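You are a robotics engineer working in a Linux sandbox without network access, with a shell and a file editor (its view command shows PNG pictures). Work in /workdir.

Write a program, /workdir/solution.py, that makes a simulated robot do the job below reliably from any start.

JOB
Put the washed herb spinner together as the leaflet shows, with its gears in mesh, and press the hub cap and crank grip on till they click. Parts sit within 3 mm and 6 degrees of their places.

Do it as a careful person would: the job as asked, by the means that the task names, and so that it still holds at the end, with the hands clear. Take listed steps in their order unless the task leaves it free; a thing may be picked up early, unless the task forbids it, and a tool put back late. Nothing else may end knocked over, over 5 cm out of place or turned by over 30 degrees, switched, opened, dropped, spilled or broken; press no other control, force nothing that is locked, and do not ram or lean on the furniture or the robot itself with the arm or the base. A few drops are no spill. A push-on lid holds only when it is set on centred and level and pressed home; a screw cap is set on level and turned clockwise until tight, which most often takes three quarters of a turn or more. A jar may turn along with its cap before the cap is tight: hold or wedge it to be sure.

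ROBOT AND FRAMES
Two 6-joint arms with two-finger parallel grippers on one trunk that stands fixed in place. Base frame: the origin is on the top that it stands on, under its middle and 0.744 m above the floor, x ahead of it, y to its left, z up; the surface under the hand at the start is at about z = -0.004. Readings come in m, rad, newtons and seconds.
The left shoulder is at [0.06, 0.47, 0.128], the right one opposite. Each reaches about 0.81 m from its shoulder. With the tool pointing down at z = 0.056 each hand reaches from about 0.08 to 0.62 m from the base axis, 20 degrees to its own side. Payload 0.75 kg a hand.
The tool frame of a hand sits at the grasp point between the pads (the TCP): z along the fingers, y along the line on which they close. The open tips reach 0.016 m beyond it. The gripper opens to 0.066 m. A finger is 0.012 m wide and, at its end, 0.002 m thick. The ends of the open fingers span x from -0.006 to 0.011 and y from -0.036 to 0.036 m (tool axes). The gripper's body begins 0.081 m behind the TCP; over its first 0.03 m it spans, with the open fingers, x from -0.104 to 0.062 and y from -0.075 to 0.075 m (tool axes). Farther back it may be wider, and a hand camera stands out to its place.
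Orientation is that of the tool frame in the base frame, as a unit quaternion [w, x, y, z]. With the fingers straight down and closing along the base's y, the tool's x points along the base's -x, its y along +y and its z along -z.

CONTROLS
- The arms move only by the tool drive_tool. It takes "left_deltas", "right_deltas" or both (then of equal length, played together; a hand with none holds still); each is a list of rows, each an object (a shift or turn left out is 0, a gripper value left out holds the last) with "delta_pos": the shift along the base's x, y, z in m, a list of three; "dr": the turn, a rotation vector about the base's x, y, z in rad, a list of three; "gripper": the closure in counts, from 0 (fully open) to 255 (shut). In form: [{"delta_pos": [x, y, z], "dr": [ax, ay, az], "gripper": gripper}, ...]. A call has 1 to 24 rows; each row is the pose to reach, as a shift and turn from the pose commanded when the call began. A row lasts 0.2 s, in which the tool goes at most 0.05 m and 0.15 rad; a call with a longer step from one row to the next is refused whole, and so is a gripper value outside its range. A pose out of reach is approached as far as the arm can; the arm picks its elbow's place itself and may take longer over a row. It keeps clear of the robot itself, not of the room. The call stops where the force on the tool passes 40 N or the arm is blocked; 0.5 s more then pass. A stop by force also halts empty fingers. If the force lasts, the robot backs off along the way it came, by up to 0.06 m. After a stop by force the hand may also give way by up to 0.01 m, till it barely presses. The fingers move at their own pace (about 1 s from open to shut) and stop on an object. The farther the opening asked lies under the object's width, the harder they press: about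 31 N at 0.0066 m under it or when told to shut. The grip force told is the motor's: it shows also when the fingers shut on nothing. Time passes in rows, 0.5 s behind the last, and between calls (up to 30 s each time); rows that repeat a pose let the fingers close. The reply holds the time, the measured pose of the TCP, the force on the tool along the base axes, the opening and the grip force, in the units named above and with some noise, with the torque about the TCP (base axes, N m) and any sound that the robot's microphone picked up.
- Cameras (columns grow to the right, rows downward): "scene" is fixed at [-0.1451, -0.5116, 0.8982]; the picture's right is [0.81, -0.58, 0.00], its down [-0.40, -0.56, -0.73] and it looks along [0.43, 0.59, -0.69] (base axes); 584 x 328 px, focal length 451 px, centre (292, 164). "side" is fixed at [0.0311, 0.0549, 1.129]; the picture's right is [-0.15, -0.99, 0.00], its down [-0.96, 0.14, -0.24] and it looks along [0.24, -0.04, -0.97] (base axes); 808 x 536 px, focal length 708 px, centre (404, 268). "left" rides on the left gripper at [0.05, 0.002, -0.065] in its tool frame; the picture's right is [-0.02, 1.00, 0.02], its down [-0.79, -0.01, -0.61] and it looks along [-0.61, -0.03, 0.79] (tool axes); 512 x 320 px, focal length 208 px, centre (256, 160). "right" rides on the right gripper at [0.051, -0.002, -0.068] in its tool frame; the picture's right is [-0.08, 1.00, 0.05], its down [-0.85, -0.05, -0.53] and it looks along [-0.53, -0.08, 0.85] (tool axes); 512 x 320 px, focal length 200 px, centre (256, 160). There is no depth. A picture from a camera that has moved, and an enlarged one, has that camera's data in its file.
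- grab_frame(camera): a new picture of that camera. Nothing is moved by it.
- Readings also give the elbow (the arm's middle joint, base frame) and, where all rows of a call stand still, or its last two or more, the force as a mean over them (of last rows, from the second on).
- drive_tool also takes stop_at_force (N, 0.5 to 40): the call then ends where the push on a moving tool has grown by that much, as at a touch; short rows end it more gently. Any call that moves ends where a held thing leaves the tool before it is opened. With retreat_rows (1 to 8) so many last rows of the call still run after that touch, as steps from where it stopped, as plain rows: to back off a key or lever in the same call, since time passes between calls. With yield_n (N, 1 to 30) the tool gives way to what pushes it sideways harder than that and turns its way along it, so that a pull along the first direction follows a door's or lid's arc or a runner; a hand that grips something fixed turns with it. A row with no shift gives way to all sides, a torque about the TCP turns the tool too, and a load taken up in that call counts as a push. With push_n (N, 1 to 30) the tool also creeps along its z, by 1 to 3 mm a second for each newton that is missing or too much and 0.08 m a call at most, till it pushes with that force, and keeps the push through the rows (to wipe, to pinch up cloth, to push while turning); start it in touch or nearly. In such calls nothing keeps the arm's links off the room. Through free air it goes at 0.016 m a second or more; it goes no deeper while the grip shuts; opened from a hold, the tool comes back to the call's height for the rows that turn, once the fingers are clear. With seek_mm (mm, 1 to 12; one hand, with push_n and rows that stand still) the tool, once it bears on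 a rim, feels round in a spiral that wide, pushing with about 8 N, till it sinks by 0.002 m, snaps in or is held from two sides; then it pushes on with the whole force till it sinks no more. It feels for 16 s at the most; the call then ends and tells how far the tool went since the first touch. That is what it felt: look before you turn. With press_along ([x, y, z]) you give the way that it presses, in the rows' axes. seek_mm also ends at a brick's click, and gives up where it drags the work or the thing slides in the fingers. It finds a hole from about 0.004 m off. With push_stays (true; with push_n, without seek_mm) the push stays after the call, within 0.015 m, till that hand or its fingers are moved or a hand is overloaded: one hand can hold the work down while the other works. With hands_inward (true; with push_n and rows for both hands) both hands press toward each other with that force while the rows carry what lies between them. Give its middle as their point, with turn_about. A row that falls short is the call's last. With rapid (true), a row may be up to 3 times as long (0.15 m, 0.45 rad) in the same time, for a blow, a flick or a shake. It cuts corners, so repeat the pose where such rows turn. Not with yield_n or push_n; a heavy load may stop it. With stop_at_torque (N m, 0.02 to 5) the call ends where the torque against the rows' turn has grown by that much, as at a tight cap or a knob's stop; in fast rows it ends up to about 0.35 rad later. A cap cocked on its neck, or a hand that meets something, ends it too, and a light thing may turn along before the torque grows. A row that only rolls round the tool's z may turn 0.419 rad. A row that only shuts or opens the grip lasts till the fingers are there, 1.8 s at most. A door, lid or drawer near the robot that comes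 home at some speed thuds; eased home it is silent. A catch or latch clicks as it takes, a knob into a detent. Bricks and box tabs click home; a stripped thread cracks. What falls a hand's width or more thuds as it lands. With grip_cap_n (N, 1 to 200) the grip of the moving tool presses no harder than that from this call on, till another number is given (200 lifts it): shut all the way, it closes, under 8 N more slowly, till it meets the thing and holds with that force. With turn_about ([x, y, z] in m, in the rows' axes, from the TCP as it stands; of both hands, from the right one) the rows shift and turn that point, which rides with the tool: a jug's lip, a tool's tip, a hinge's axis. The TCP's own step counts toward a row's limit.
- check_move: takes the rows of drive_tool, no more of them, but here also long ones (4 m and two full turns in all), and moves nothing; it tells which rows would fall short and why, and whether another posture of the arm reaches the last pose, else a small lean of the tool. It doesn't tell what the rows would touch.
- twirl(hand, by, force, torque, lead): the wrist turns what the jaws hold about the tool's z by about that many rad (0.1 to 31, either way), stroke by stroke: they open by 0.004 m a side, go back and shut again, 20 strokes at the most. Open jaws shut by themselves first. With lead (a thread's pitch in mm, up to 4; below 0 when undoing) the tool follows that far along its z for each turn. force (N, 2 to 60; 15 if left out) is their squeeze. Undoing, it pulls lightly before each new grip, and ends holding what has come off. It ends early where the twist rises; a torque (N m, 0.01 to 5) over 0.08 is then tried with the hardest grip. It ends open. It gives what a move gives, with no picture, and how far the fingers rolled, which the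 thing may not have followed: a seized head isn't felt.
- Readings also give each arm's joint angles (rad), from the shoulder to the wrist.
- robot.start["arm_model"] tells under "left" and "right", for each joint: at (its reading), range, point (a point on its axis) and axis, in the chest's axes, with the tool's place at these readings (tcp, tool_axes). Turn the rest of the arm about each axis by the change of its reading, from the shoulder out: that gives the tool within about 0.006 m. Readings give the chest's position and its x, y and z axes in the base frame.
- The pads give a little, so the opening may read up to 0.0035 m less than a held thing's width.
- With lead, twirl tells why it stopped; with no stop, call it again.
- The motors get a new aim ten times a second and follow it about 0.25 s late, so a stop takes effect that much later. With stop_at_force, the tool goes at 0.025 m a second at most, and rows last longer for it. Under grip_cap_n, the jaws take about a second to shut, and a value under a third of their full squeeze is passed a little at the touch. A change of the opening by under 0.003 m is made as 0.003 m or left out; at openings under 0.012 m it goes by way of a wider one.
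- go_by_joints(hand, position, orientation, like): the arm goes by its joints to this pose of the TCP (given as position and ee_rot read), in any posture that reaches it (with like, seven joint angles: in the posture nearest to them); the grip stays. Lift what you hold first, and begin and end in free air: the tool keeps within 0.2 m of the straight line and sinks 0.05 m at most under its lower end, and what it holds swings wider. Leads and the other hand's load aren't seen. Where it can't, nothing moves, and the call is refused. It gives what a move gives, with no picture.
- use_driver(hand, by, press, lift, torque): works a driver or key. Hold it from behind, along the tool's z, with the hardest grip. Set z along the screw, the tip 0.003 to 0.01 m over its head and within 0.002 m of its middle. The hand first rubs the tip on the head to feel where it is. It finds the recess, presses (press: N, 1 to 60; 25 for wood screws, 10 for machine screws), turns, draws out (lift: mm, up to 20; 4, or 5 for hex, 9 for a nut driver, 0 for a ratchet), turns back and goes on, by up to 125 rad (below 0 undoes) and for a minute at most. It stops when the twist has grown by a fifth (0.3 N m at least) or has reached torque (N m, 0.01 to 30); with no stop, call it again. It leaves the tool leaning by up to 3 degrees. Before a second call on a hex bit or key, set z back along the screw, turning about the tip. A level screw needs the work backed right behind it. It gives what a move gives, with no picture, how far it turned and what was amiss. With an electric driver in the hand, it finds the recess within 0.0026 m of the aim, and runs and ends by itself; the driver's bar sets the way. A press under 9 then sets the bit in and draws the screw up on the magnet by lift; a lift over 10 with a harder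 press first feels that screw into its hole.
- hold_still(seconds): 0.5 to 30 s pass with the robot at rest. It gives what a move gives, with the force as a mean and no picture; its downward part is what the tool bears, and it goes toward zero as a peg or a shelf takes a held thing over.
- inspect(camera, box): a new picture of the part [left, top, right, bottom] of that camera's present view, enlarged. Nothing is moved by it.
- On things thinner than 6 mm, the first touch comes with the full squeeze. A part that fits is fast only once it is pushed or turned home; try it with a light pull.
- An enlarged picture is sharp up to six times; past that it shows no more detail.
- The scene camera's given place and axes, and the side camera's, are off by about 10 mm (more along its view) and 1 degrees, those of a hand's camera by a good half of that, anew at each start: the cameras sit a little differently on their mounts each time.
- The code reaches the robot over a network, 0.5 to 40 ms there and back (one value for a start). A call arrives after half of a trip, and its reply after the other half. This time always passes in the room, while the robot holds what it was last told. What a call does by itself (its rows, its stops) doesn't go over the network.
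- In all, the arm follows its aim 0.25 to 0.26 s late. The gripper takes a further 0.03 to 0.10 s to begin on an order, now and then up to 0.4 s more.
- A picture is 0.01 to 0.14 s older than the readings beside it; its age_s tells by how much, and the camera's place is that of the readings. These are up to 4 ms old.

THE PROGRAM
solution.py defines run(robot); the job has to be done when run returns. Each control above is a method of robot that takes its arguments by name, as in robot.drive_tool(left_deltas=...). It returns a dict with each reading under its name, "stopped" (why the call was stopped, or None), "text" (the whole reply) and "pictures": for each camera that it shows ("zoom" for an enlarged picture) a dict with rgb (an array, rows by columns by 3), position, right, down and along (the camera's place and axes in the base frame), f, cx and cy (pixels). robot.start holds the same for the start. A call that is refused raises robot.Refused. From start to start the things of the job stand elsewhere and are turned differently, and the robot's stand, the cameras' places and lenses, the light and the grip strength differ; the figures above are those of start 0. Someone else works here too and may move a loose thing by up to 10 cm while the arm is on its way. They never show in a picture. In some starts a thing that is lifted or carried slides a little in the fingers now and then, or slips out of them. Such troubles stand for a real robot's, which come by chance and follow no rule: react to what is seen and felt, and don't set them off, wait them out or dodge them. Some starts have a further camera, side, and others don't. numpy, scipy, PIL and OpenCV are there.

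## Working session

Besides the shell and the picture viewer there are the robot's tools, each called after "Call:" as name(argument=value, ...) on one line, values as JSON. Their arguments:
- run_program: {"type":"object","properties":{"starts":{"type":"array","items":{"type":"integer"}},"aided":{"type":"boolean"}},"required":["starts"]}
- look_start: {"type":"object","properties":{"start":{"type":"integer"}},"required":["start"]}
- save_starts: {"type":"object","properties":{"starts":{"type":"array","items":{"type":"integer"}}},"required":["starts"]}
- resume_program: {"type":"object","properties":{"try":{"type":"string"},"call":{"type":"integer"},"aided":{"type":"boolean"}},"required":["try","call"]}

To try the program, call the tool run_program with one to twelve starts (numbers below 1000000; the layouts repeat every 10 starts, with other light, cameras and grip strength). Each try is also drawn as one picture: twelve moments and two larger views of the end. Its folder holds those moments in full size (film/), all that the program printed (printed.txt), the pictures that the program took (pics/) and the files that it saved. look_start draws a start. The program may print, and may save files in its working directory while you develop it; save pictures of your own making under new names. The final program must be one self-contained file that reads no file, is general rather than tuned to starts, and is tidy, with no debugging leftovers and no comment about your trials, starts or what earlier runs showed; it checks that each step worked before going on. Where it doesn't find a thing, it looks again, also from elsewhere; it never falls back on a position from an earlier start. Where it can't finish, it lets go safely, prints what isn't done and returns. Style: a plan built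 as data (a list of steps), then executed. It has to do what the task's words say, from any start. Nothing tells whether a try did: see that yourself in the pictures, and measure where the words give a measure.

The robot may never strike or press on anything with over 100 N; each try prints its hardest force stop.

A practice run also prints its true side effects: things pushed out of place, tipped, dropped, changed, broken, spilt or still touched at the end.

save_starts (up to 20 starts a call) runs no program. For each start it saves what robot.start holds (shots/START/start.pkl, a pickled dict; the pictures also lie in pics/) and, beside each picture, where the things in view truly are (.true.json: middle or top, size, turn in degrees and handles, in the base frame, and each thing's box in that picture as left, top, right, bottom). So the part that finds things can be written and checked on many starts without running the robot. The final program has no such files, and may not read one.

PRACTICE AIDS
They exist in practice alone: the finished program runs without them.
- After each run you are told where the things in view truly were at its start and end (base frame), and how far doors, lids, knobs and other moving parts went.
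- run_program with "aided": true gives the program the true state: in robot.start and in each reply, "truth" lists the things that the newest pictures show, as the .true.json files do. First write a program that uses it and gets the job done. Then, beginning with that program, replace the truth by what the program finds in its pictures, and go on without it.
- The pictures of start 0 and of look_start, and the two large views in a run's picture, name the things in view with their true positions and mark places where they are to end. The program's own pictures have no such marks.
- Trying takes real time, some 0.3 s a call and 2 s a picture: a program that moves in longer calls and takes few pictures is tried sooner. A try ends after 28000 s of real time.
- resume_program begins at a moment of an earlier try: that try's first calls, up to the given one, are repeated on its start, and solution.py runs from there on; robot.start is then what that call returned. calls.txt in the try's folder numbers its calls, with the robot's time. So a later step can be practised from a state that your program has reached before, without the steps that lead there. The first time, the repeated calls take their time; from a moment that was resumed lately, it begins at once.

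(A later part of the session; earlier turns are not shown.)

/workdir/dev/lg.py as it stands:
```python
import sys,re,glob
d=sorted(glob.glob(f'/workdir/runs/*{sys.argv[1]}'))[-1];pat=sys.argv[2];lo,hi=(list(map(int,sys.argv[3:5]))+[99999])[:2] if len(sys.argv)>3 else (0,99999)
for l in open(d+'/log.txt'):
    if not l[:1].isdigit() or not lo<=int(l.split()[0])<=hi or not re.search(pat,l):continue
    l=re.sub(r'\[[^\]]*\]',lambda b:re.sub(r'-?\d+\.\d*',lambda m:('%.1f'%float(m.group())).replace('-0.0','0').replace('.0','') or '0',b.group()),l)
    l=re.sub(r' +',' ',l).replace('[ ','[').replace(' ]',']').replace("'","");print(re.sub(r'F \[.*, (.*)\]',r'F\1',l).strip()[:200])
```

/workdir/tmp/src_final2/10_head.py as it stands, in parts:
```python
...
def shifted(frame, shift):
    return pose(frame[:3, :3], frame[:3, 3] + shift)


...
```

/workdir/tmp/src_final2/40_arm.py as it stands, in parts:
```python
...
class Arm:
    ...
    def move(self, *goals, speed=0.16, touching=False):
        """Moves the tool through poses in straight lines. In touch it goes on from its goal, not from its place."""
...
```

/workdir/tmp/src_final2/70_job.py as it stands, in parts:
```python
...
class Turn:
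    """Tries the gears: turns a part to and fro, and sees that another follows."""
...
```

```bash
cd /workdir && cat build.py; cat dev/upset.py; sed -n '/def approach/,/^class Job/p' src/70_job* | sed -n '12,200p'
```

```text
import glob,sys
args=sys.argv[1:]
text=''.join(open(f).read() for f in sorted(glob.glob('/workdir/src/*.py')))
if 'final' in args: text=''.join(l for l in text.splitlines(True) if not l.rstrip().endswith('#dbg')).rstrip()+'\n'
else: text+=''.join(open(f'/workdir/dev/{f}.py').read() for f in ['hook']+args)
compile(text,'solution.py','exec');open('/workdir/solution.py','w').write(text)

import os
MODE=int(os.getcwd()[-1])%2;LEFT=[5 if MODE else 1];_lower=Fitting.lower;_check=Fitting.check
def lower(self):
    if not MODE and LEFT[0] and self.part.kind is PLATE:
        self.align(.009,.001);self.arm.move(shifted(self.tool(.008),(0,.0035,0)),speed=.03);self.reached=lambda h:True
    else:_lower(self)
def check(self):
    if LEFT[0] and self.part.kind is (LID if MODE else PLATE):
        LEFT[0]-=1
        if MODE: raise Setback('forced')
        _check(self);note('SETBACK plate really seated',self.part.seated)
        self.part.pose=pose(rot_z(self.part.yaw),self.seat());self.part.seated=True
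    else:_check(self)
Fitting.lower,Fitting.check=lower,check
_co=Job.carry_out
def co(self): self.plan=self.plan[:4];_co(self)
Job.carry_out=co
        if self.far and self.mate is not None and self.part.kind.large:
            for lookout in self.lookouts(self.tool(height), turns=False)[:1]:
                self.arm.move(lookout, speed=0.08)
                self.look()
        self.arm.move(self.tool(height), self.tool((self.step.gates[0][0] + 13) * MM), speed=0.08)
        self.look()

    def align(self, height, tolerance):
        """Centres, levels and turns the part this high over its seat."""
        for count in range(16):
            miss = self.seat(height) - self.part.place
            patience = 1 + count / 8
            aside, upward = norm(self.offset[:2]), abs(miss[2])
            if aside > 7 * MM and self.offset[2] < (self.step.gates[0][0] - 8) * MM:
                raise Setback(f"the {self.part.name} has missed its way in")
            crooked = abs(self.turn) > (0.7 if self.part.kind.large else 1.5) * DEG * patience
            if aside > 3.5 * MM or upward > 5 * MM or norm(self.tilt) > 1.7 * DEG * patience:
                self.arm.move(self.tool(height + min(1.5 * MM + norm(miss) / 10, 6 * MM)), speed=0.05)
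            elif aside > tolerance * patience or upward > 2 * MM or crooked:
                gain = 0.7 if aside < 1.5 * MM else 1.0
                self.arm.trim(self.part.place, miss * (gain, gain, upward > 1.2 * MM), self.turn)
            else:
                return
            self.look()
        raise Setback(f"the {self.part.name} does not come in line with its seat")

    def sink(self, height):
        """Lowers the part to this height, or until it bears on something."""
        for count in range(16):
            left = self.offset[2] - height
            if left < 0.6 * MM or self.arm.held_up > 4 * MM and count:
                break
            shift = -self.base.pose[:3, 2] * np.clip(left, 2.5 * MM, (7 if count == 0 or height < 5 * MM else 14) * MM)
            if count == 0:
                self.arm.trim(self.part.place, shift)
            else:
                level = np.clip(self.tilt, -DEG, DEG) * (self.arm.held_up < 2 * MM)
                change = nudged(self.part.pose, np.r_[shift, level]) @ inv(self.part.pose)
                self.arm.move(change @ self.arm.goal, speed=0.025, touching=True)
            self.look()
            if height > 0 and self.reached(height):
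                break

    def wriggle(self):
        """Circles and twists the part a little, under the light push with which it came to a halt."""
        goal, pivot = self.arm.goal, pose(None, self.part.place)
        twist = (3 if self.part.kind.large else 9) * DEG
        path = [pivot @ pose(rot_z(twist * np.sin(angle / 2)), polar(2.2 * MM, angle)) @ inv(pivot) @ goal
                for angle in np.arange(12) * np.pi / 3]
        note("WRIGGLE")  #dbg
        self.arm.move(*path, goal, speed=0.1, touching=True)
        self.look()

    def lower(self):
        """Threads the part through each gate in turn, down to its seat or until it jams."""
        stops = [(height + 2.5) * self.scene.unit for height, _ in self.step.gates] + [self.step.drop * MM]
        for (_, tolerance), start, stop in zip(self.step.gates, stops, stops[1:]):
            self.align(start, tolerance * MM)
            self.sink(stop)
            if not self.reached(stop):
                snap(self.part.place, 0.05)  #dbg
                self.wriggle()
                self.sink(stop)
            if not self.reached(stop):
                return

    def run(self):
        for allowance in (0, 2, 2):
            self.approach()
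            try:
                self.lower()
            except Stop:
                self.look()
            if self.reached((self.step.drop + allowance) * MM):
                break
            self.arm.relax()
        else:
            raise Setback(f"the {self.part.name} does not go down onto its seat")
        self.job.release(self.arm, self.part.kind.hold.gap * MM)

    def check(self):
        """Looks from above where on the stack the part is, and whether that is its seat."""
        scene, part = self.scene, self.part
        top = scene.columns(scene.others())[:, 2].max()
        post = (*self.seat()[:2], max(top + 35 * MM, 0.155 if part.pose is not None else 0.2))
        self.arm.travel(pose(facing(self.arm.heading(self.seat())), post), post[2])
        view = self.arm.look(scene.scale)
        lost = part.pose is None
        if lost:
            spots = [spot for spot in view.spots(part.kind, self.seat(4 * MM)[2]) if norm(spot - self.seat()) < 0.1]
            fits = [scene.identify(view, part.kind, spot, 15 * MM, 8 * DEG, 8 * MM) for spot in (self.seat(), *spots)]
            fit = max(fits, key=lambda each: each.score)
            part.pose = fit.pose if fit.score > Scene.SURE_SCORE else None
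            self.job.require(part)
        if not scene.follow(view, self.base, 10 * MM).sure:
            raise Setback(f"the {self.base.name} is not where it should be")
        if not lost:
            part.pose = pose(rot(self.tilt) @ part.pose[:3, :3], self.seat())
        scene.locate(view, part, 4 * MM, tilt=3 * DEG)
        note("CHECK", self.part.name, self.offset / MM, "tilt", self.tilt[:2] / DEG); note_truth(self.part.kind)  #dbg
        part.seated = (norm(self.offset[:2]) < 2.8 * MM and -5 * MM < self.offset[2] < 2 * MM
                       and norm(self.tilt) < (1.8 if part.kind.large else 5) * DEG)


class Job:
```

```bash
cd /workdir && cat > dev/turns.py <<'EOF'

OLD = (110, -48, 31, -26, 21, -16, 8)
NEW = (110, -48, 32, -26, 22, -18, 15, -12, 10, -8, 6, -4, 1.5)
PLAN[-1:] = [Turn("hub cap", "crank grip", s) for s in (OLD, NEW, OLD, NEW, NEW)]
_turn = Job.turn
def hexnow(job):
    robot = job.fitter.robot
    for k in range(2):
        seen = {}
        for cam in ("left", "scene"):
            for t in robot.grab_frame(camera=cam)["truth"]: seen[t["name"]] = t["yaw"]
            if "pinion gear" in seen and "drive plate" in seen:
                return "%d(c%d)" % ((seen["pinion gear"] - seen["drive plate"] + 30) % 60 - 30, (seen["hub cap"] - seen["drive plate"]) % 360)
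        job.fitter.move(shifted(job.fitter.tool, (-0.04, 0.02, 0.04)))
    return "?"
def turn(self, step):
    if self.done == 12: print("before", hexnow(self))
    try: _turn(self, step)
    finally: print("old" if step.swings == OLD else "new", hexnow(self))
Job.turn = turn
EOF
python build.py turns
```

```text
(no output)
```

Call:
run_program(starts=[127,132,134,135], aided=true)

```text
start 127: the program ran to its end; ended at 1177 s after 1525 calls; force stops 0; side effects: none; picture: runs/055_start127/film.png
truly, at the start (base frame, m): spinner bowl middle [0.382, 0.192, 0.036], turned -80.0 degrees; spinner basket middle [0.239, 0.383, 0.026], turned -87.0 degrees; drive plate middle [0.496, 0.407, 0.022], turned -88.0 degrees; spinner lid middle [0.472, 0.044, 0.008], turned -88.0 degrees; pinion gear middle [0.248, 0.141, 0.003], turned -71.0 degrees; idler gear middle [0.294, 0.513, 0.003], turned -101.0 degrees; idler gear middle [0.342, -0.112, 0.003], turned -91.0 degrees; idler gear middle [0.184, 0.207, 0.003], turned -105.0 degrees; crank wheel middle [0.312, 0.018, 0.016], turned -105.0 degrees; hub cap middle [0.182, -0.022, 0.001], turned 118.0 degrees; crank grip middle [0.204, 0.277, 0.008], turned 57.0 degrees; filter housing middle [0.277, -0.187, 0.055], turned 108.0 degrees; filter housing middle [0.479, -0.183, 0.055], turned 82.0 degrees; filter housing middle [0.416, -0.257, 0.055], turned 113.0 degrees; purple lolly stick middle [0.278, 0.669, 0.042], turned -88.0 degrees; orange lolly stick middle [0.353, 0.671, 0.042], turned -88.0 degrees
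truly, at the end (base frame, m): spinner bowl middle [0.379, 0.196, 0.036], turned -83.0 degrees; spinner basket middle [0.379, 0.197, 0.035], turned -151.0 degrees; drive plate middle [0.379, 0.198, 0.089], turned -32.0 degrees; spinner lid middle [0.379, 0.198, 0.084], turned 22.0 degrees; pinion gear middle [0.379, 0.198, 0.091], turned -32.0 degrees; idler gear middle [0.375, 0.17, 0.091], turned 137.0 degrees; idler gear middle [0.357, 0.215, 0.091], turned -149.0 degrees; idler gear middle [0.404, 0.209, 0.091], turned -175.0 degrees; crank wheel middle [0.379, 0.198, 0.105], turned -116.0 degrees; hub cap middle [0.379, 0.198, 0.115], turned -8.0 degrees; crank grip middle [0.363, 0.165, 0.124], turned 76.0 degrees; resin cartridge middle [0.334, -0.353, 0.04], turned -115.0 degrees; seal ring middle [0.23, -0.489, 0.009], turned -83.0 degrees; seal rest middle [0.23, -0.489, 0.0], turned -83.0 degrees; seal ring middle [0.22, -0.398, 0.009], turned -83.0 degrees; carbon cartridge middle [0.265, -0.314, 0.04], turned -87.0 degrees
before 1(c191)
old -2(c191)
new 0(c190)
new 1(c171)
new 8(c127)
new 1(c127)
old -3(c126)
new -9(c93)
new -2(c66)
new 7(c28)
new 0(c24)

start 132: the program ran to its end; ended at 1165 s after 1460 calls; force stops 0; side effects: none; picture: runs/055_start132/film.png
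truly, at the start (base frame, m): spinner bowl middle [0.449, 0.158, 0.039], turned -63.0 degrees; spinner basket middle [0.477, 0.378, 0.029], turned -102.0 degrees; drive plate middle [0.315, 0.378, 0.026], turned -80.0 degrees; spinner lid middle [0.483, -0.02, 0.012], turned -83.0 degrees; pinion gear middle [0.245, 0.233, 0.008], turned -87.0 degrees; idler gear middle [0.308, 0.491, 0.008], turned -116.0 degrees; idler gear middle [0.318, 0.15, 0.008], turned -108.0 degrees; idler gear middle [0.304, 0.071, 0.008], turned -82.0 degrees; crank wheel middle [0.289, -0.04, 0.02], turned -61.0 degrees; hub cap middle [0.424, -0.161, 0.006], turned 73.0 degrees; crank grip middle [0.294, -0.113, 0.013], turned 60.0 degrees; filter housing middle [0.366, -0.208, 0.06], turned 66.0 degrees; filter housing middle [0.293, -0.251, 0.06], turned 112.0 degrees; orange lolly stick middle [0.328, 0.637, 0.047], turned -82.0 degrees; green lolly stick middle [0.403, 0.647, 0.047], turned -82.0 degrees; stick block middle [0.323, 0.677, 0.014], turned -82.0 degrees
truly, at the end (base frame, m): spinner bowl middle [0.453, 0.154, 0.039], turned -58.0 degrees; spinner basket middle [0.452, 0.154, 0.038], turned 96.0 degrees; drive plate middle [0.452, 0.154, 0.089], turned 95.0 degrees; spinner lid middle [0.452, 0.154, 0.084], turned -63.0 degrees; pinion gear middle [0.452, 0.154, 0.092], turned -146.0 degrees; idler gear middle [0.466, 0.176, 0.092], turned -70.0 degrees; idler gear middle [0.464, 0.131, 0.092], turned 147.0 degrees; idler gear middle [0.426, 0.155, 0.092], turned 147.0 degrees; crank wheel middle [0.452, 0.155, 0.104], turned 80.0 degrees; hub cap middle [0.452, 0.154, 0.113], turned -169.0 degrees; crank grip middle [0.457, 0.189, 0.122], turned 85.0 degrees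; carbon cartridge middle [0.294, -0.372, 0.045], turned -99.0 degrees; seal ring middle [0.196, -0.455, 0.015], turned -71.0 degrees; seal ring middle [0.227, -0.542, 0.015], turned -71.0 degrees; orange lolly stick middle [0.328, 0.637, 0.047], turned -82.0 degrees; resin cartridge middle [0.352, -0.331, 0.045], turned -121.0 degrees
before 1(c343)
old -2(c357)
new 2(c3)
old -2(c7)
old 2(c30)
old 0(c37)
new 8(c95)
new 1(c96)
new -1(c96)

start 134: the program ran to its end; ended at 1047 s after 1346 calls; force stops 0; side effects: none; picture: runs/055_start134/film.png
truly, at the start (base frame, m): spinner bowl middle [0.408, 0.157, 0.033], turned -84.0 degrees; spinner basket middle [0.246, 0.369, 0.023], turned -121.0 degrees; drive plate middle [0.455, 0.406, 0.02], turned -80.0 degrees; spinner lid middle [0.468, -0.069, 0.007], turned -103.0 degrees; pinion gear middle [0.237, 0.499, 0.003], turned -98.0 degrees; idler gear middle [0.262, 0.233, 0.003], turned -93.0 degrees; idler gear middle [0.225, 0.157, 0.003], turned -84.0 degrees; idler gear middle [0.327, -0.175, 0.003], turned -127.0 degrees; crank wheel middle [0.282, -0.045, 0.015], turned -83.0 degrees; hub cap middle [0.256, 0.041, 0.001], turned 112.0 degrees; crank grip middle [0.357, -0.103, 0.007], turned 102.0 degrees; filter housing middle [0.404, -0.228, 0.051], turned 142.0 degrees; filter housing middle [0.281, -0.259, 0.051], turned 109.0 degrees; orange lolly stick middle [0.354, 0.611, 0.042], turned -91.0 degrees; purple lolly stick middle [0.279, 0.612, 0.042], turned -91.0 degrees; green lolly stick middle [0.429, 0.61, 0.042], turned -91.0 degrees
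truly, at the end (base frame, m): spinner bowl middle [0.388, 0.163, 0.033], turned -80.0 degrees; spinner basket middle [0.387, 0.163, 0.032], turned 76.0 degrees; drive plate middle [0.386, 0.162, 0.081], turned -173.0 degrees; spinner lid middle [0.386, 0.163, 0.077], turned -79.0 degrees; idler gear middle [0.406, 0.179, 0.084], turned 140.0 degrees; idler gear middle [0.362, 0.171, 0.084], turned 115.0 degrees; idler gear middle [0.391, 0.137, 0.084], turned -124.0 degrees; crank wheel middle [0.386, 0.162, 0.096], turned 169.0 degrees; hub cap middle [0.386, 0.162, 0.105], turned 81.0 degrees; crank grip middle [0.353, 0.169, 0.114], turned 34.0 degrees; resin cartridge middle [0.284, -0.382, 0.04], turned -107.0 degrees; purple lolly stick middle [0.279, 0.612, 0.042], turned -91.0 degrees; carbon cartridge middle [0.217, -0.375, 0.04], turned -78.0 degrees; filter housing middle [0.343, -0.33, 0.051], turned 102.0 degrees; orange lolly stick middle [0.354, 0.611, 0.042], turned -91.0 degrees; seal ring middle [0.237, -0.504, 0.009], turned -108.0 degrees
before -8(c231)
old 0(c231)
new -3(c231)
old 0(c231)
new 7(c251)
new 2(c251)
new -1(c254)

start 135: the program ran to its end; ended at 1066 s after 1370 calls; force stops 0; side effects: none; picture: runs/055_start135/film.png
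truly, at the start (base frame, m): spinner bowl middle [0.388, 0.118, 0.032], turned -100.0 degrees; spinner basket middle [0.529, 0.311, 0.022], turned -99.0 degrees; drive plate middle [0.358, 0.325, 0.019], turned -75.0 degrees; spinner lid middle [0.477, -0.038, 0.005], turned -74.0 degrees; pinion gear middle [0.49, 0.4, 0.001], turned -95.0 degrees; idler gear middle [0.322, -0.096, 0.001], turned -98.0 degrees; idler gear middle [0.24, 0.145, 0.001], turned -96.0 degrees; idler gear middle [0.226, 0.078, 0.001], turned -133.0 degrees; crank wheel middle [0.25, -0.042, 0.013], turned -92.0 degrees; hub cap middle [0.234, 0.248, -0.002], turned 80.0 degrees; crank grip middle [0.158, -0.138, 0.005], turned 112.0 degrees; sediment cartridge middle [0.421, -0.381, 0.038], turned -59.0 degrees; resin cartridge middle [0.352, -0.379, 0.038], turned -83.0 degrees; carbon cartridge middle [0.272, -0.392, 0.038], turned -42.0 degrees; filter base middle [0.4, -0.58, 0.016], turned -119.0 degrees; filter housing middle [0.485, -0.303, 0.053], turned 122.0 degrees
truly, at the end (base frame, m): spinner bowl middle [0.387, 0.11, 0.032], turned -100.0 degrees; spinner basket middle [0.387, 0.111, 0.031], turned 1.0 degrees; drive plate middle [0.386, 0.11, 0.082], turned -100.0 degrees; spinner lid middle [0.386, 0.111, 0.077], turned -132.0 degrees; pinion gear middle [0.386, 0.11, 0.084], turned -168.0 degrees; idler gear middle [0.378, 0.135, 0.084], turned -150.0 degrees; idler gear middle [0.411, 0.105, 0.084], turned 109.0 degrees; idler gear middle [0.368, 0.091, 0.084], turned 113.0 degrees; crank wheel middle [0.385, 0.11, 0.097], turned -149.0 degrees; hub cap middle [0.386, 0.11, 0.106], turned -125.0 degrees; crank grip middle [0.355, 0.092, 0.115], turned 176.0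 degrees; carbon cartridge middle [0.272, -0.392, 0.038], turned -42.0 degrees; resin cartridge middle [0.352, -0.379, 0.038], turned -83.0 degrees; purple lolly stick middle [0.368, 0.594, 0.04], turned -97.0 degrees; seal ring middle [0.213, -0.482, 0.007], turned -107.0 degrees; filter housing middle [0.189, -0.309, 0.053], turned 40.0 degrees
before 1(c169)
old 1(c162)
new -3(c162)
old -1(c141)
old -6(c86)
old 1(c75)
old -5(c16)
old -8(c335)
Not done: turn hub cap, turn hub cap, turn hub cap - the crank grip does not follow the hub cap
```

```bash
cd /workdir; python dev/lg.py 055_start135 'TURNED 8|FOLLOWED|SETBACK|heard|HEARD|click' | tail -24 | cut -c1-160; grep -n "def note_reply" -A10 dev/hook.py; cat > dev/stub4.py <<'EOF'
def run(robot):
    def show(tag):
        seen = {}
        for cam in ("left", "scene"):
            for t in robot.grab_frame(camera=cam)["truth"]:
                if any(w in t["name"] for w in ("spinner", "drive", "pinion", "crank", "hub")):
                    seen[t["name"].split()[-1]] = round(t["centre"][2] * 1000)
        print(tag, seen)
    show("before")
    r = robot.drive_tool(left_deltas=[{"delta_pos": [0, 0, 0.003 * k]} for k in range(1, 11)])
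    print(r["text"][:300]); show("lifted")
EOF
cp dev/stub4.py solution.py; tail -32 runs/055_start135/calls.txt | tr '\n' ';'
```

```text
802 TEXT None heard: snap
919 TEXT None heard: snap
967 TURNED 8
975 FOLLOWED 19.89
1029 FOLLOWED 24.26
1069 TURNED 8
1078 FOLLOWED -37.46
1079 SETBACK the crank grip does not follow the hub cap
1147 TURNED 8
1156 FOLLOWED -68.06
1157 SETBACK the crank grip does not follow the hub cap
1213 TURNED 8
1222 FOLLOWED -41.23
1223 SETBACK the crank grip does not follow the hub cap
1279 TURNED 8
1288 FOLLOWED -9.08
1289 SETBACK the crank grip does not follow the hub cap
1345 TURNED 8
1353 FOLLOWED -8.19
1354 SETBACK the crank grip does not follow the hub cap
11:def note_reply(arm):
12-    if DBG['log']: pickle.dump(dict(n=DBG['n'],side=arm.side,aim=arm.aim,q=arm.reading,strain=arm.strain,wanted=arm.wanted,off=arm.offsets,F=arm.reply[arm.side+'_wrist_force'],w=arm.opening),DBG['views'])
13-    t=arm.reply['text'];odd=[l for l in t.split('\n') if l and not l.startswith(('stops so far','left_','right_','chest','t:','left joints','right joints'))]
14-    if odd or arm.reply['stopped']: note('   TEXT',arm.reply['stopped'],' | '.join(odd)[:300])
15-def keep(tag,view,items):
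16-    if DBG['log']:
17-        pickle.dump(dict(n=DBG['n'],tag=tag,pics=[p.n for p in view.pictures],camera=view.camera,scale=view.scale/MM,items=items,screens=[(getattr(s,'half',None) or next((KN[k] for k in KN if k.shape is s),None),b,c) for s,b,c in view.screens]),DBG['views']);DBG['views'].flush()
18-def note_fit(view,part,f):
19-    note('  see',part.name,f.score,f.count,{k:round(v,2) for k,v in f.scores.items() if k!='body'} or '','d',difference(f.pose,part.pose)*U,'z',f.pose[2,3]/MM,'tilt',f.pose[:2,2]/DEG,'yaw',round(bearing(f.pose[:3,0])/DEG,1));keep('see',view,[(KN[part.kind],f.pose)])
20-def note_spot(view,kind,c,f):
21-    d=[norm(f.pose[:2,3]-t['centre'][:2]) for t in (DBG['truth'] or [])+(DBG['truth0'] or []) if TK.get(t['name']) is kind]
1339 1032.2 s grab_frame;1340 1034.2 s drive_tool;1341 1034.2 s grab_frame;1342 1035.9 s drive_tool;1343 1036.0 s grab_frame;1344 1037.3 s drive_tool;1345 1037.3 s grab_frame;1346 1038.7 s drive_tool;1347 1039.8 s drive_tool;1348 1042.0 s drive_tool;1349 1043.3 s drive_tool;1350 1047.1 s drive_tool;1351 1047.1 s grab_frame;1352 1047.1 s inspect;1353 1047.6 s inspect;1354 1047.9 s grab_frame;1355 1048.0 s inspect;1356 1048.9 s drive_tool;1357 1049.8 s drive_tool;1358 1050.8 s drive_tool;1359 1051.7 s drive_tool;1360 1052.6 s drive_tool;1361 1053.6 s drive_tool;1362 1054.5 s drive_tool;1363 1056.1 s drive_tool;1364 1057.0 s drive_tool;1365 1058.3 s drive_tool;1366 1059.3 s drive_tool;1367 1060.2 s drive_tool;1368 1061.1 s drive_tool;1369 1062.1 s drive_tool;1370 1065.6 s drive_tool;
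```

Call:
resume_program(try="055_start135", call=1344, aided=true)

```text
start 135: the program ran to its end; ended at 1040 s after 5 calls; force stops 0; side effects: sp cap is still touched; picture: runs/056_start135/film.png
truly, at the start (base frame, m): spinner bowl middle [0.388, 0.118, 0.032], turned -100.0 degrees; spinner basket middle [0.529, 0.311, 0.022], turned -99.0 degrees; drive plate middle [0.358, 0.325, 0.019], turned -75.0 degrees; spinner lid middle [0.477, -0.038, 0.005], turned -74.0 degrees; pinion gear middle [0.49, 0.4, 0.001], turned -95.0 degrees; idler gear middle [0.322, -0.096, 0.001], turned -98.0 degrees; idler gear middle [0.24, 0.145, 0.001], turned -96.0 degrees; idler gear middle [0.226, 0.078, 0.001], turned -133.0 degrees; crank wheel middle [0.25, -0.042, 0.013], turned -92.0 degrees; hub cap middle [0.234, 0.248, -0.002], turned 80.0 degrees; crank grip middle [0.158, -0.138, 0.005], turned 112.0 degrees; sediment cartridge middle [0.421, -0.381, 0.038], turned -59.0 degrees; resin cartridge middle [0.352, -0.379, 0.038], turned -83.0 degrees; carbon cartridge middle [0.272, -0.392, 0.038], turned -42.0 degrees; filter base middle [0.4, -0.58, 0.016], turned -119.0 degrees; filter housing middle [0.485, -0.303, 0.053], turned 122.0 degrees
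truly, at the end (base frame, m): spinner bowl middle [0.384, 0.113, 0.032], turned -100.0 degrees; spinner basket middle [0.383, 0.114, 0.031], turned 1.0 degrees; drive plate middle [0.383, 0.115, 0.101], turned -100.0 degrees; spinner lid middle [0.383, 0.114, 0.088], turned -132.0 degrees; pinion gear middle [0.383, 0.115, 0.103], turned -168.0 degrees; idler gear middle [0.375, 0.139, 0.096], turned -149.0 degrees; idler gear middle [0.409, 0.109, 0.095], turned 117.0 degrees; idler gear middle [0.366, 0.094, 0.095], turned 116.0 degrees; crank wheel middle [0.383, 0.114, 0.114], turned -145.0 degrees; hub cap middle [0.383, 0.114, 0.125], turned -125.0 degrees; crank grip middle [0.355, 0.094, 0.132], turned 180.0 degrees; carbon cartridge middle [0.272, -0.392, 0.038], turned -42.0 degrees; resin cartridge middle [0.352, -0.379, 0.038], turned -83.0 degrees; seal ring middle [0.213, -0.482, 0.007], turned -107.0 degrees; filter housing middle [0.189, -0.309, 0.053], turned 40.0 degrees; sediment cartridge middle [0.421, -0.381, 0.038], turned -59.0 degrees
before {'bowl': 32, 'basket': 31, 'plate': 82, 'lid': 77, 'gear': 84, 'wheel': 97, 'cap': 106, 'grip': 115}
t: 1039.9
left_position: [0.3836, 0.1106, 0.1343]
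left_ee_rot: [-0.028, 0.534, 0.845, -0.03]
left_wrist_force: [-6.0, 5.4, -6.1]
left_wrist_torque: [-0.07, 0.01, 0.03]
left_grip_width: 0.0199
left_grip_force: 30.8
left_joint angles: [0.808, 0.489, 0.0, 1.189, 0.072, 1.506, -0.326]
left_elbow: [0.192
lifted {'bowl': 32, 'basket': 31, 'plate': 101, 'lid': 88, 'gear': 103, 'wheel': 114, 'cap': 125, 'grip': 132}
```

```bash
cd /workdir && python dev/lg.py 055_start135 'TURNED 110|TURNED -48|TURNED 8|FOLLOWED|YAWS' | grep -A1 -E "TURNED (110|-48|8)$|FOLLOWED" | grep -E "YAWS|FOLL" | cut -c1-160 | head -40; sed -n '/^CAP/,/^GRIP/p;/^PLATE/,/^LID/p;/^WHEEL/,/^CAP/p;/^GRIP/,/^$/p' src/25*
```

```text
955 YAWS hex 10.0 bowl-101/0 basket-176/0 plate165/0 lid-73/0 pinion55/0 idler130/0 idler38/0 idler34/0 wheel-138/0 cap-34/0 grip-178/0
957 YAWS hex -10.0 bowl-101/0 basket-165/0 plate-148/0 lid-73/0 pinion82/0 idler117/0 idler24/0 idler25/0 wheel-141/0 cap14/1 grip179/0
967 YAWS hex -1.0 bowl-101/0 basket-165/0 plate-165/0 lid-73/0 pinion74/0 idler118/0 idler24/0 idler24/0 wheel-142/0 cap-3/0 grip178/0
975 FOLLOWED 19.89
975 YAWS hex 1.0 bowl-101/0 basket-165/0 plate-166/0 lid-73/0 pinion75/0 idler118/0 idler24/0 idler22/0 wheel-142/0 cap-4/0 grip178/0
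997 YAWS hex 10.0 bowl-101/0 basket178/1 plate86/1 lid-75/0 pinion-24/1 idler-168/0 idler98/0 idler93/0 wheel-118/0 cap-113/1 grip-158/0
999 YAWS hex -9.0 bowl-101/0 basket-147/0 plate132/1 lid-74/0 pinion3/1 idler-178/0 idler82/0 idler87/0 wheel-120/0 cap-65/1 grip-160/0
1029 FOLLOWED 24.26
1029 YAWS hex -3.0 bowl-101/0 basket-144/0 plate115/0 lid-74/0 pinion-8/0 idler-175/0 idler89/0 idler91/0 wheel-118/0 cap-83/0 grip-158/0
1057 YAWS hex 10.0 bowl-101/0 basket130/1 plate25/1 lid-75/0 pinion-85/1 idler-118/0 idler146/0 idler141/0 wheel-100/0 cap166/1 grip-141/0
1059 YAWS hex -10.0 bowl-101/0 basket147/0 plate72/0 lid-74/0 pinion-58/1 idler-130/0 idler130/0 idler135/0 wheel-102/0 cap-146/1 grip-143/0
1069 YAWS hex -1.0 bowl-101/0 basket132/1 plate55/1 lid-74/0 pinion-66/1 idler-129/0 idler132/0 idler134/0 wheel-102/0 cap-164/1 grip-143/0
1078 FOLLOWED -37.46
1078 YAWS hex -1.0 bowl-101/0 basket132/0 plate55/0 lid-74/0 pinion-66/0 idler-129/0 idler132/0 idler134/0 wheel-102/0 cap-164/0 grip-143/0
1135 YAWS hex 10.0 bowl-101/0 basket85/0 plate1/0 lid-77/0 pinion-109/0 idler-107/0 idler163/0 idler159/0 wheel-96/0 cap87/0 grip-135/0
1137 YAWS hex -9.0 bowl-101/0 basket115/0 plate32/0 lid-77/0 pinion-97/0 idler-108/0 idler159/0 idler159/0 wheel-96/0 cap134/0 grip-135/0
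1147 YAWS hex -5.0 bowl-101/0 basket113/0 plate31/0 lid-77/0 pinion-94/0 idler-110/0 idler155/0 idler157/0 wheel-96/0 cap117/0 grip-135/0
1156 FOLLOWED -68.06
1156 YAWS hex -6.0 bowl-101/0 basket113/0 plate31/0 lid-77/0 pinion-95/0 idler-108/0 idler155/0 idler156/0 wheel-96/0 cap117/0 grip-135/0
1201 YAWS hex 10.0 bowl-101/0 basket25/0 plate-68/0 lid-78/0 pinion-178/0 idler-52/0 idler-145/0 idler-147/0 wheel-78/0 cap6/0 grip-117/0
1203 YAWS hex -10.0 bowl-101/0 basket69/0 plate-21/0 lid-78/0 pinion-151/0 idler-64/0 idler-158/0 idler-156/0 wheel-80/0 cap53/0 grip-119/0
1213 YAWS hex 1.0 bowl-101/0 basket52/0 plate-39/0 lid-78/0 pinion-158/0 idler-62/0 idler-156/0 idler-156/0 wheel-80/0 cap36/0 grip-119/0
1222 FOLLOWED -41.23
1222 YAWS hex 1.0 bowl-101/0 basket51/0 plate-39/0 lid-78/0 pinion-158/0 idler-62/0 idler-156/0 idler-156/0 wheel-80/0 cap36/0 grip-119/0
1267 YAWS hex 10.0 bowl-101/0 basket3/0 plate-88/0 lid-78/0 pinion162/0 idler-38/0 idler-129/0 idler-130/0 wheel-72/0 cap-75/0 grip-111/0
1269 YAWS hex -9.0 bowl-101/0 basket32/0 plate-57/0 lid-78/0 pinion174/0 idler-39/0 idler-132/0 idler-130/0 wheel-72/0 cap-29/0 grip-111/0
1279 YAWS hex -3.0 bowl-101/0 basket26/0 plate-63/0 lid-78/0 pinion174/0 idler-39/0 idler-132/0 idler-131/0 wheel-72/0 cap-46/0 grip-111/0
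1288 FOLLOWED -9.08
1288 YAWS hex -5.0 bowl-101/0 basket26/0 plate-63/0 lid-78/0 pinion172/0 idler-39/0 idler-133/0 idler-132/0 wheel-73/0 cap-47/0 grip-112/0
1333 YAWS hex -27.0 bowl-100/0 basket-23/0 plate-139/1 lid-141/0 pinion134/1 idler-126/1 idler139/0 idler138/0 wheel-146/2 cap-155/1 grip180/2
1335 YAWS hex -21.0 bowl-100/0 basket7/0 plate-95/0 lid-132/0 pinion-176/0 idler-141/0 idler126/0 idler124/0 wheel-141/0 cap-108/0 grip-176/0
1345 YAWS hex -8.0 bowl-100/0 basket1/0 plate-100/0 lid-132/0 pinion-168/0 idler-149/0 idler118/0 idler116/0 wheel-145/0 cap-125/0 grip-180/0
1353 FOLLOWED -8.19
1353 YAWS hex -8.0 bowl-100/0 basket1/0 plate-100/0 lid-132/0 pinion-168/0 idler-150/0 idler109/0 idler113/0 wheel-149/0 cap-125/0 grip176/0
PLATE = Kind(
    add_hexagon(Shape().lathe("body", [(59, 0), (60, 6), (63.8, 6), (63.8, 9), (7, 9)], (2, 3))
                       .lathe("shaft", [(7, 9), (7, 21.4), (4.9, 21.4), (4.9, 37.7), (4, 39.1), (4, 54), (3, 55.2),
                                        (0, 55.2)], (0, 1, 4, 5, 6), (0, 4)), 5.8, 37.7, 21.4),
    WHITE, ((63.8, 8),), Hold(0, 41, 8, 30), Mark("hex", 60), lean=15)
LID = Kind(lid_shape(), WHITE, ((78.8, 12), (78.8, 0)), Hold(50.65, 15.8, 3.3, 22),
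WHEEL = Kind(
    Shape().lathe("body", [(48.3, 1.7), (48.3, 23), (47.35, 24.1), (4.45, 24.1), (4.45, 20)], range(4), (0,))
           .lathe("pins", [(6.5, 24.1), (6.5, 27), (5, 27), (5, 43), (4, 44), (0, 44)], range(5), (2,), (CRANK_ARM, 0)),
    GREEN, ((48.3, 24), (48.3, 2)), Hold(CRANK_ARM, 30, 10, 28), Mark("pins", 360, 3, 0.5, 45), lean=30)
CAP = Kind(Shape().lathe("body", [(11, 0), (11, 12), (9, 14), (0, 14)], range(3), (0,)).foot(5.6),
CAP = Kind(Shape().lathe("body", [(11, 0), (11, 12), (9, 14), (0, 14)], range(3), (0,)).foot(5.6),
           WHITE, ((11, 13), (11, 0)), Hold(0, 3.5, 22, 38), rests=(90, 180), rescue=Hold(0, 5.5, 22, 38))
GRIP = Kind(Shape().lathe("body", [(10.45, 0), (10.45, 25), (7.5, 28), (0, 28)], range(3), (0,)).foot(6.5),
GRIP = Kind(Shape().lathe("body", [(10.45, 0), (10.45, 25), (7.5, 28), (0, 28)], range(3), (0,)).foot(6.5),
            BLACK, ((10.5, 26), (10.5, 0)), Hold(0, 12, 21, 38), rests=(90, 180), rescue=Hold(0, 12, 21, 38))
```

```bash
cd /workdir; cat > dev/swings.py <<'EOF'
import sys,re,glob
w=lambda a,p=360:(a+p/2)%p-p/2
for d in sorted(glob.glob(f'/workdir/runs/{sys.argv[1]}*')):
    L=open(d+'/log.txt').read().split('\n');rows=[];prev=None;print(d[-12:])
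    for i,l in enumerate(L):
        if ' TURNED ' in l or ' FOLLOWED ' in l:
            y=dict((k,int(v)) for k,v in re.findall(r'([a-z]+)(-?\d+)/',L[i+1])) if 'YAWS' in L[i+1] else None
            if y and not all(k in y for k in('cap','plate','pinion','wheel')): y=None
            if 'TURNED' in l:
                rows.append('?' if not(y and prev) else '%d/%d/%d/%d'%tuple(w(y[k]-prev[k]) for k in('cap','plate','pinion','wheel')))
            else:
                print('  ',l.split()[0],' '.join(rows[:8]),'| F',l.split()[2],y and ('hex %d wheel %d'%(w(y['pinion']-y['plate'],60),y['wheel'])));rows=[]
            prev=y
        if ' PICK hub' in l: print('    ',l[:50]) if '-v' in sys.argv else 0
EOF
python dev/swings.py 055; python dev/lg.py 055_start135 'see (hub|crank)|PICK' 1030 1080 | cut -c1-170
```

```text
055_start127
   928 ? 47/47/27/-4 -30/-30/-11/0 25/25/9/0 -20/-20/-9/0 15/15/8/0 -7/-7/-7/0 | F 23.44 hex -2 wheel -111
   986 -110/-110/-98/26 47/47/28/-3 -31/-31/-13/-1 25/26/9/0 -21/-22/-8/0 17/18/8/0 -14/-14/-8/0 12/11/8/0 | F -43.78 hex 0 wheel -89
   1056 -110/-90/-80/20 47/46/26/-3 -31/-30/-11/0 25/24/7/0 -21/-21/-7/0 17/17/8/0 -14/-14/-8/0 11/11/7/0 | F -2.84 hex 1 wheel -72
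   1131 -109/-67/-30/-74 47/32/24/0 -31/-22/-22/-1 25/23/17/2 -21/-15/-21/0 17/17/7/0 -14/-11/-8/0 11/10/7/1 | F 0.08 hex 8 wheel -145
   1199 -110/-109/-107/29 48/47/28/-2 -31/-31/-13/-2 25/25/8/2 -21/-21/-7/-2 17/17/6/3 -14/-14/-6/-3 11/11/5/3 | F 27.03 hex 1 wheel -118
   1244 -110/-110/-101/26 47/48/28/-1 -30/-31/-12/0 25/25/9/0 -20/-20/-9/0 15/15/9/0 -7/-6/-7/0 | F 24.08 hex -3 wheel -93
   1299 -110/-84/-71/17 47/37/18/0 -31/-20/-10/0 26/21/11/0 -22/-15/-10/0 18/17/11/0 -15/-10/-7/0 12/11/8/-1 | F -52.2 hex -9 wheel -77
   1375 -109/-75/-56/5 48/39/20/0 -32/-28/-11/0 26/21/9/0 -21/-16/-10/0 17/14/9/0 -14/-11/-9/0 11/10/9/0 | F -5.22 hex -2 wheel -73
   1450 -110/-75/-41/-69 46/40/24/0 -31/-25/-23/0 25/24/11/0 -21/-18/-10/0 17/17/9/0 -14/-14/-9/0 11/12/8/0 | F 3.89 hex 7 wheel -140
   1510 -110/-106/-102/27 47/47/27/-3 -31/-31/-13/0 25/26/8/0 -21/-22/-8/0 17/18/7/0 -14/-15/-7/0 11/12/8/0 | F 23.23 hex 0 wheel -116
055_start132
   986 ? -47/-47/-28/2 30/30/14/0 -25/-26/-10/0 20/21/3/3 -15/-16/-5/0 7/8/6/0 | F 11.1 hex -2 wheel 89
   1046 110/105/97/-25 -47/-48/-28/2 32/32/13/3 -26/-25/-7/-3 22/21/8/0 -18/-18/-8/0 14/15/8/0 -11/-11/-8/0 | F 22.88 hex 2 wheel 66
   1089 110/105/93/-21 -48/-47/-27/1 31/31/11/3 -26/-26/-7/-2 21/21/6/3 -16/-16/-9/-3 8/8/6/4 | F -30.56 hex -2 wheel 51
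   1165 110/83/75/-20 -47/-43/-23/1 30/30/12/1 -25/-25/-10/0 20/21/10/0 -15/-16/-9/0 7/7/7/-1 | F 2.41 hex 2 wheel 32
   1250 110/96/84/-22 -47/-40/-21/0 30/30/13/1 -25/-25/-11/0 21/21/7/0 -16/-16/-7/0 7/8/6/0 | F 3.17 hex 0 wheel 10
   1314 108/64/-168/102 -47/-28/-26/3 31/6/5/0 -25/-15/-14/2 22/6/5/0 -18/-11/-11/2 14/3/3/0 -11/-7/-6/1 | F 0.65 hex 8 wheel 120
   1391 111/110/91/-20 -48/-48/-27/2 31/31/13/0 -25/-25/-10/0 21/22/10/0 -17/-18/-9/0 15/15/11/2 -12/-12/-9/0 | F 16.81 hex 1 wheel 104
   1445 110/110/99/-26 -47/-47/-28/2 31/31/13/2 -25/-26/-8/-3 21/22/6/4 -17/-17/-5/-4 14/14/5/4 -11/-12/-4/-4 | F 22.8 hex -1 wheel 80
055_start134
   1012 ? -48/-47/-28/4 31/30/12/1 -26/-25/-7/-3 21/20/4/3 -16/-15/-4/-4 8/7/4/4 | F 22.69 hex 0 wheel -145
   1073 110/110/100/-28 -48/-47/-28/1 32/31/14/0 -26/-26/-11/0 21/22/8/3 -17/-18/-7/-2 14/15/6/2 -11/-12/-6/-2 | F 26.37 hex -3 wheel -171
   1120 110/110/103/-25 -49/-48/-29/3 31/30/12/1 -25/-25/-7/-3 20/20/5/4 -15/-15/-5/-4 7/7/5/4 | F 19.78 hex 0 wheel 169
   1185 111/85/19/-4 -47/-41/-18/-1 31/30/12/0 -25/-24/-12/0 21/20/10/0 -17/-16/-9/0 14/14/9/0 -11/-11/-6/-1 | F 125.98 hex 7 wheel 163
   1244 -109/-110/-106/28 47/48/27/-3 -31/-31/-12/0 25/25/10/-1 -21/-21/-8/1 17/17/7/0 -14/-15/-7/0 11/12/7/0 | F -35.61 hex 2 wheel -173
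   1330 110/107/95/-19 -47/-47/-28/1 31/31/14/0 -25/-25/-11/0 21/21/11/0 -17/-17/-11/0 14/14/10/0 -11/-11/-10/0 | F 18.37 hex -1 wheel 169
055_start135
   975 ? 48/47/27/-3 -31/-31/-11/-1 26/26/10/0 -21/-20/-9/0 16/15/9/0 -7/-7/-7/0 | F 19.89 hex 1 wheel -142
   1029 -109/-108/-99/24 48/46/27/-2 -32/-31/-13/-1 26/26/8/3 -22/-22/-6/-3 18/18/4/3 -14/-14/-4/-3 11/11/4/3 | F 24.26 hex -3 wheel -118
   1078 -111/-90/-77/18 48/47/27/-2 -31/-30/-11/-1 26/25/10/1 -21/-19/-9/-1 15/15/9/1 -7/-8/-7/0 | F -37.46 hex -1 wheel -102
   1156 -109/-54/-43/6 47/31/12/0 -30/-12/-4/0 25/15/7/0 -20/-9/-5/0 15/10/6/0 -7/-5/-1/0 | F -68.06 hex -6 wheel -96
   1222 -111/-99/-83/18 47/47/27/-2 -30/-27/-12/0 25/21/7/0 -20/-19/-3/0 15/15/1/0 -7/-8/0/0 | F -41.23 hex 1 wheel -80
   1288 -111/-49/-40/8 46/31/12/0 -30/-18/-5/0 25/19/6/0 -21/-13/-3/0 16/11/2/0 -7/-5/0/0 | F -9.08 hex -5 wheel -73
   1353 -108/-76/-38/-73 47/44/50/5 -30/-10/3/-2 25/9/7/-1 -20/-6/-3/-1 15/4/2/0 -7/-2/-1/0 | F -8.19 hex -8 wheel -149
1033 see hub cap 0.76 154 d [1.3 0.4 0.7 0 -0.2 0] z 100.65 tilt [0.2 0.1] yaw -0.3
1034 see crank grip 0.76 153 d [17.7 -19.1 0.7 0 0.1 0] z 102.62 tilt [0.3 0.2] yaw 44.4
1034 PICK hub cap left 0.0 0.0 1 1.13 [387.3 117.7 99.9]
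1038 see hub cap 0.76 154 d [1.2 0.5 1.1 0.1 -0.2 0] z 100.97 tilt [0.1 0.1] yaw -0.3
1041 see hub cap 0.77 154 d [0.5 0.4 -0.3 -0.2 0.2 0] z 100.7 tilt [0.3 0.2] yaw -0.3
1044 see hub cap 0.7 154 d [-0.1 -0.2 0.2 -0.1 -0.1 0] z 100.94 tilt [0.3 0.3] yaw -0.3
1047 see hub cap 0.71 154 d [0.4 0.5 -0.9 0.1 0 0] z 100.06 tilt [0.3 0.2] yaw -0.3
1050 see hub cap 0.71 154 d [-0.1 -0.2 1 -0.1 -0.1 0] z 101.02 tilt [0.2 0.3] yaw -0.3
1053 see hub cap 0.71 154 d [-0.7 0 -0.4 0 0.1 0] z 100.62 tilt [0.3 0.2] yaw -0.3
1076 see hub cap 0.77 154 d [-1.4 0.1 0.4 0.1 -0.1 0] z 100.98 tilt [0.2 0.1] yaw -0.3
1077 see crank grip 0.1 101 d [-6.6 1.3 1.5 0.1 -0.1 0] z 104.14 tilt [0.1 0.2] yaw 44.4
1078 see crank grip 0.44 130 d [29.2 9.8 -6.5 -0.5 0.2 0] z 96.11 tilt [0.4 0.8] yaw 44.4
```

```bash
cd /workdir && cat > dev/swings2.py <<'EOF'
import sys,re,glob
w=lambda a,p=360:(a+p/2)%p-p/2
for d in sorted(sum((glob.glob(f'/workdir/runs/{a}*') for a in sys.argv[1:]),[])):
    L=open(d+'/log.txt').read().split('\n');rows=[];prev=None;print(d[-12:])
    for i,l in enumerate(L):
        if ' PICK hub' in l: head=float(l.split()[5]);rows=[]
        if ' TURNED ' in l or ' FOLLOWED ' in l:
            y=dict((k,int(v)) for k,v in re.findall(r'([a-z]+)(-?\d+)/',L[i+1])) if 'YAWS' in L[i+1] else None
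            if y and not all(k in y for k in('cap','plate','pinion','wheel')): y=None
            if 'TURNED' in l: rows.append((y,int(float(l.split()[2])),[x for x in L[i-3:i] if ' trim ' in x][-1]))
            elif len(rows)>2 and rows[0][0] and rows[1][0]:
                a=rows[0][0];way=-1 if w(rows[1][0]['cap']-a['cap'])>0 else 1
                s1=abs(w(a['cap']-a['plate']-prev['cap']+prev['plate'])) if prev else -1
                s2=sum(abs(w(p['cap']-p['plate']-q['cap']+q['plate'])) for (p,_,_),(q,_,_) in zip(rows,rows[1:7]) if p and q)
                rel0=way*w(prev['wheel']-head) if prev else 999;rel1=way*w(a['wheel']-head-way*rows[0][1])
                print('  head %4d way %2d crank-heading %4d -> %4d  slip %3d later %3d'%(head,way,rel0,rel1,s1,s2),rows[0][2].split('miss')[1])
                prev=y
EOF
python dev/swings2.py 055 037 038 041; grep -n CRANK_ARM src/25* | head -2; sed -n '/^class Fingers/,/^$/p' src/2*.py; grep -n "class Fingers" -A32 src/*.py | cut -d- -f3- | head -50
```

```text
037_start103
  head -105 way  1 crank-heading  999 ->  -90  slip  -1 later   4  [1.31 1.35 0.95]
037_start111
  head   30 way  1 crank-heading  999 ->  114  slip  -1 later   5  [-2.38  0.54 -0.36]
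037_start112
  head  -30 way  1 crank-heading  999 ->   93  slip  -1 later  11  [1.62 2.61 1.1 ]
/037_start99
  head    0 way  1 crank-heading  999 ->  -53  slip  -1 later   1  [ 0.96 -0.93  0.62]
  head    0 way  1 crank-heading   13 ->  -55  slip  10 later   0  [ 0.82 -0.2  -1.78]
038_start104
038_start105
  head   15 way -1 crank-heading  999 ->   44  slip  -1 later   2  [-1.86 -3.26  0.16]
038_start106
  head   30 way -1 crank-heading  999 ->   32  slip  -1 later   9  [-0.47 -4.   -1.29]
/038_start99
  head   15 way -1 crank-heading  999 -> -132  slip  -1 later   5  [-1.74 -3.63 -0.44]
041_start104
  head -120 way  1 crank-heading  999 -> -139  slip  -1 later   1  [1.9  1.87 0.22]
041_start107
  head   30 way -1 crank-heading  999 ->   27  slip  -1 later   5  [-2.01 -4.13  0.25]
041_start110
  head -105 way  1 crank-heading  999 -> -140  slip  -1 later   0  [2.1  2.79 0.47]
055_start127
  head   30 way -1 crank-heading  999 ->   27  slip  -1 later   0  [-1.09 -2.33  0.38]
  head   30 way -1 crank-heading  141 ->    5  slip   0 later   3  [-1.38 -2.84 -0.35]
  head   30 way -1 crank-heading  119 ->  -11  slip  20 later   3  [-3.17 -4.71 -0.46]
  head   30 way -1 crank-heading  102 ->   66  slip  42 later  35  [-2.5  -5.15 -7.96]
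  head   30 way -1 crank-heading  175 ->   36  slip   1 later   1  [-1.7  -3.3   1.16]
  head   30 way -1 crank-heading  148 ->   12  slip   0 later   3  [-2.85 -2.84 -0.43]
  head   30 way -1 crank-heading  123 ->   -4  slip  26 later  39  [-2.43 -4.67 -0.64]
  head   30 way -1 crank-heading  107 ->   -8  slip  34 later  29  [-2.38 -2.73 -6.61]
  head   30 way -1 crank-heading  103 ->   62  slip  35 later  16  [-0.12 -3.47 -7.17]
  head   30 way -1 crank-heading  170 ->   33  slip   4 later   4  [-0.91 -3.87  2.06]
055_start132
  head  -60 way  1 crank-heading  999 ->   33  slip  -1 later   4  [ 2.15  3.3  -1.52]
  head  -60 way  1 crank-heading  149 ->   14  slip   5 later   4  [2.35 2.82 2.75]
  head  -60 way  1 crank-heading  126 ->   -5  slip   5 later   1  [ 2.29  3.43 -0.47]
  head  -60 way  1 crank-heading  111 ->  -19  slip  27 later   6  [ 1.77  4.58 -4.77]
  head  -60 way  1 crank-heading   92 ->  -40  slip  14 later   8  [ 2.08  3.93 -4.32]
  head  -60 way  1 crank-heading   70 ->   62  slip  44 later  88  [ 2.38  4.   -7.25]
  head  -60 way  1 crank-heading -180 ->   50  slip   1 later   2  [ 0.69  2.16 -1.07]
  head  -60 way  1 crank-heading  164 ->   28  slip   0 later   2  [ 1.31  2.83 -2.34]
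055_start134
  head -120 way  1 crank-heading  999 -> -140  slip  -1 later   6  [ 0.94  2.03 -0.12]
  head -120 way  1 crank-heading  -25 -> -163  slip   0 later   5  [2.73 4.19 0.24]
  head -120 way  1 crank-heading  -51 ->  174  slip   0 later   2  [2.43 1.47 2.45]
  head -120 way  1 crank-heading  -71 ->  175  slip  26 later  10  [-1.16  4.97 -6.84]
  head   30 way -1 crank-heading -133 ->   89  slip   1 later   2  [-2.59 -2.29  0.92]
  head -120 way  1 crank-heading  -53 ->  178  slip   3 later   0  [ 1.03  2.13 -0.1 ]
055_start135
  head    0 way -1 crank-heading  999 ->   28  slip  -1 later   3  [-3.56 -2.53  2.26]
  head    0 way -1 crank-heading  142 ->    8  slip   1 later   3  [-1.84 -2.54 -1.56]
  head    0 way -1 crank-heading  118 ->  -10  slip  21 later   6  [-4.02 -3.04 -0.75]
  head    0 way -1 crank-heading  102 ->  -14  slip  55 later  62  [-4.41 -4.8  -5.12]
  head   15 way -1 crank-heading  111 ->  -17  slip  12 later   9  [-3.8  -2.87 -3.96]
  head    0 way -1 crank-heading   80 ->  -38  slip  62 later  48  [-3.56 -4.06 -4.65]
  head   15 way -1 crank-heading   88 ->   51  slip  32 later  69  [-3.07 -5.04 -5.95]
109:PIN_CIRCLE, CRANK_ARM = 27.0, 36.0
141:           .lathe("pins", [(6.5, 24.1), (6.5, 27), (5, 27), (5, 43), (4, 44), (0, 44)], range(5), (2,), (CRANK_ARM, 0)),
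class Fingers(Shape):
    """The outline of both fingers as the hand's camera sees it, in mm in the tool frame."""
    EDGES = (((6.5, 0, 15), (-2, 0, 15), 10), ((-1.99, -0.23, 16), (-16.86, 3.93, -24), 24),
             ((7.3, 0.78, 16), (10.84, 8.85, -2), 16))
    KNUCKLE = 21, 38, -33  # the outer corner of a finger's thick base

src/25_parts.py:1:class Fingers(Shape):
    """The outline of both fingers as the hand's camera sees it, in mm in the tool frame."""
    EDGES = (((6.5, 0, 15), (-2, 0, 15), 10), ((-1.99, -0.23, 16), (-16.86, 3.93, -24), 24),
             ((7.3, 0.78, 16), (10.84, 8.85, -2), 16))
    KNUCKLE = 21, 38, -33  # the outer corner of a finger's thick base

    def __init__(self, opening):
        super().__init__()
        self.half = opening / MM / 2
        for side in (-1, 1):
            for a, b, count in self.EDGES:
                self.line("finger", self.place(a, side), self.place(b, side), count)

    def place(self, point, side):
        return np.add(point, (0, self.half, 0)) * (1, side, 1)

    def hides(self, points, eye):
        rays = points - eye
        _, y, z = (eye + rays * (self.KNUCKLE[0] - eye[0]) / np.minimum(rays[:, :1], -1e-6)).T
        hidden = (points[:, 0] < self.KNUCKLE[0]) & (z < self.KNUCKLE[2]) & (np.abs(y) > self.half + 3)
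        hidden &= np.abs(y) < self.half + self.KNUCKLE[1]
        for side in (-1, 1):
            inside = (side * points[:, 1] > self.half) | (points[:, 0] < 3)
            for a, b, _ in self.EDGES:
                normal = unit(np.cross(self.place(a, side) - eye, self.place(b, side) - eye))
                inside &= (points - eye) @ normal * np.sign((self.place((2, 2, 4), side) - eye) @ normal) > 0.01
            hidden |= inside
        return hidden


def add_hexagon(shape, radius, top, foot=None):
    corners = (np.arange(7) + 0.5) * 60 * DEG
    for a, b in zip(corners, corners[1:]):
```

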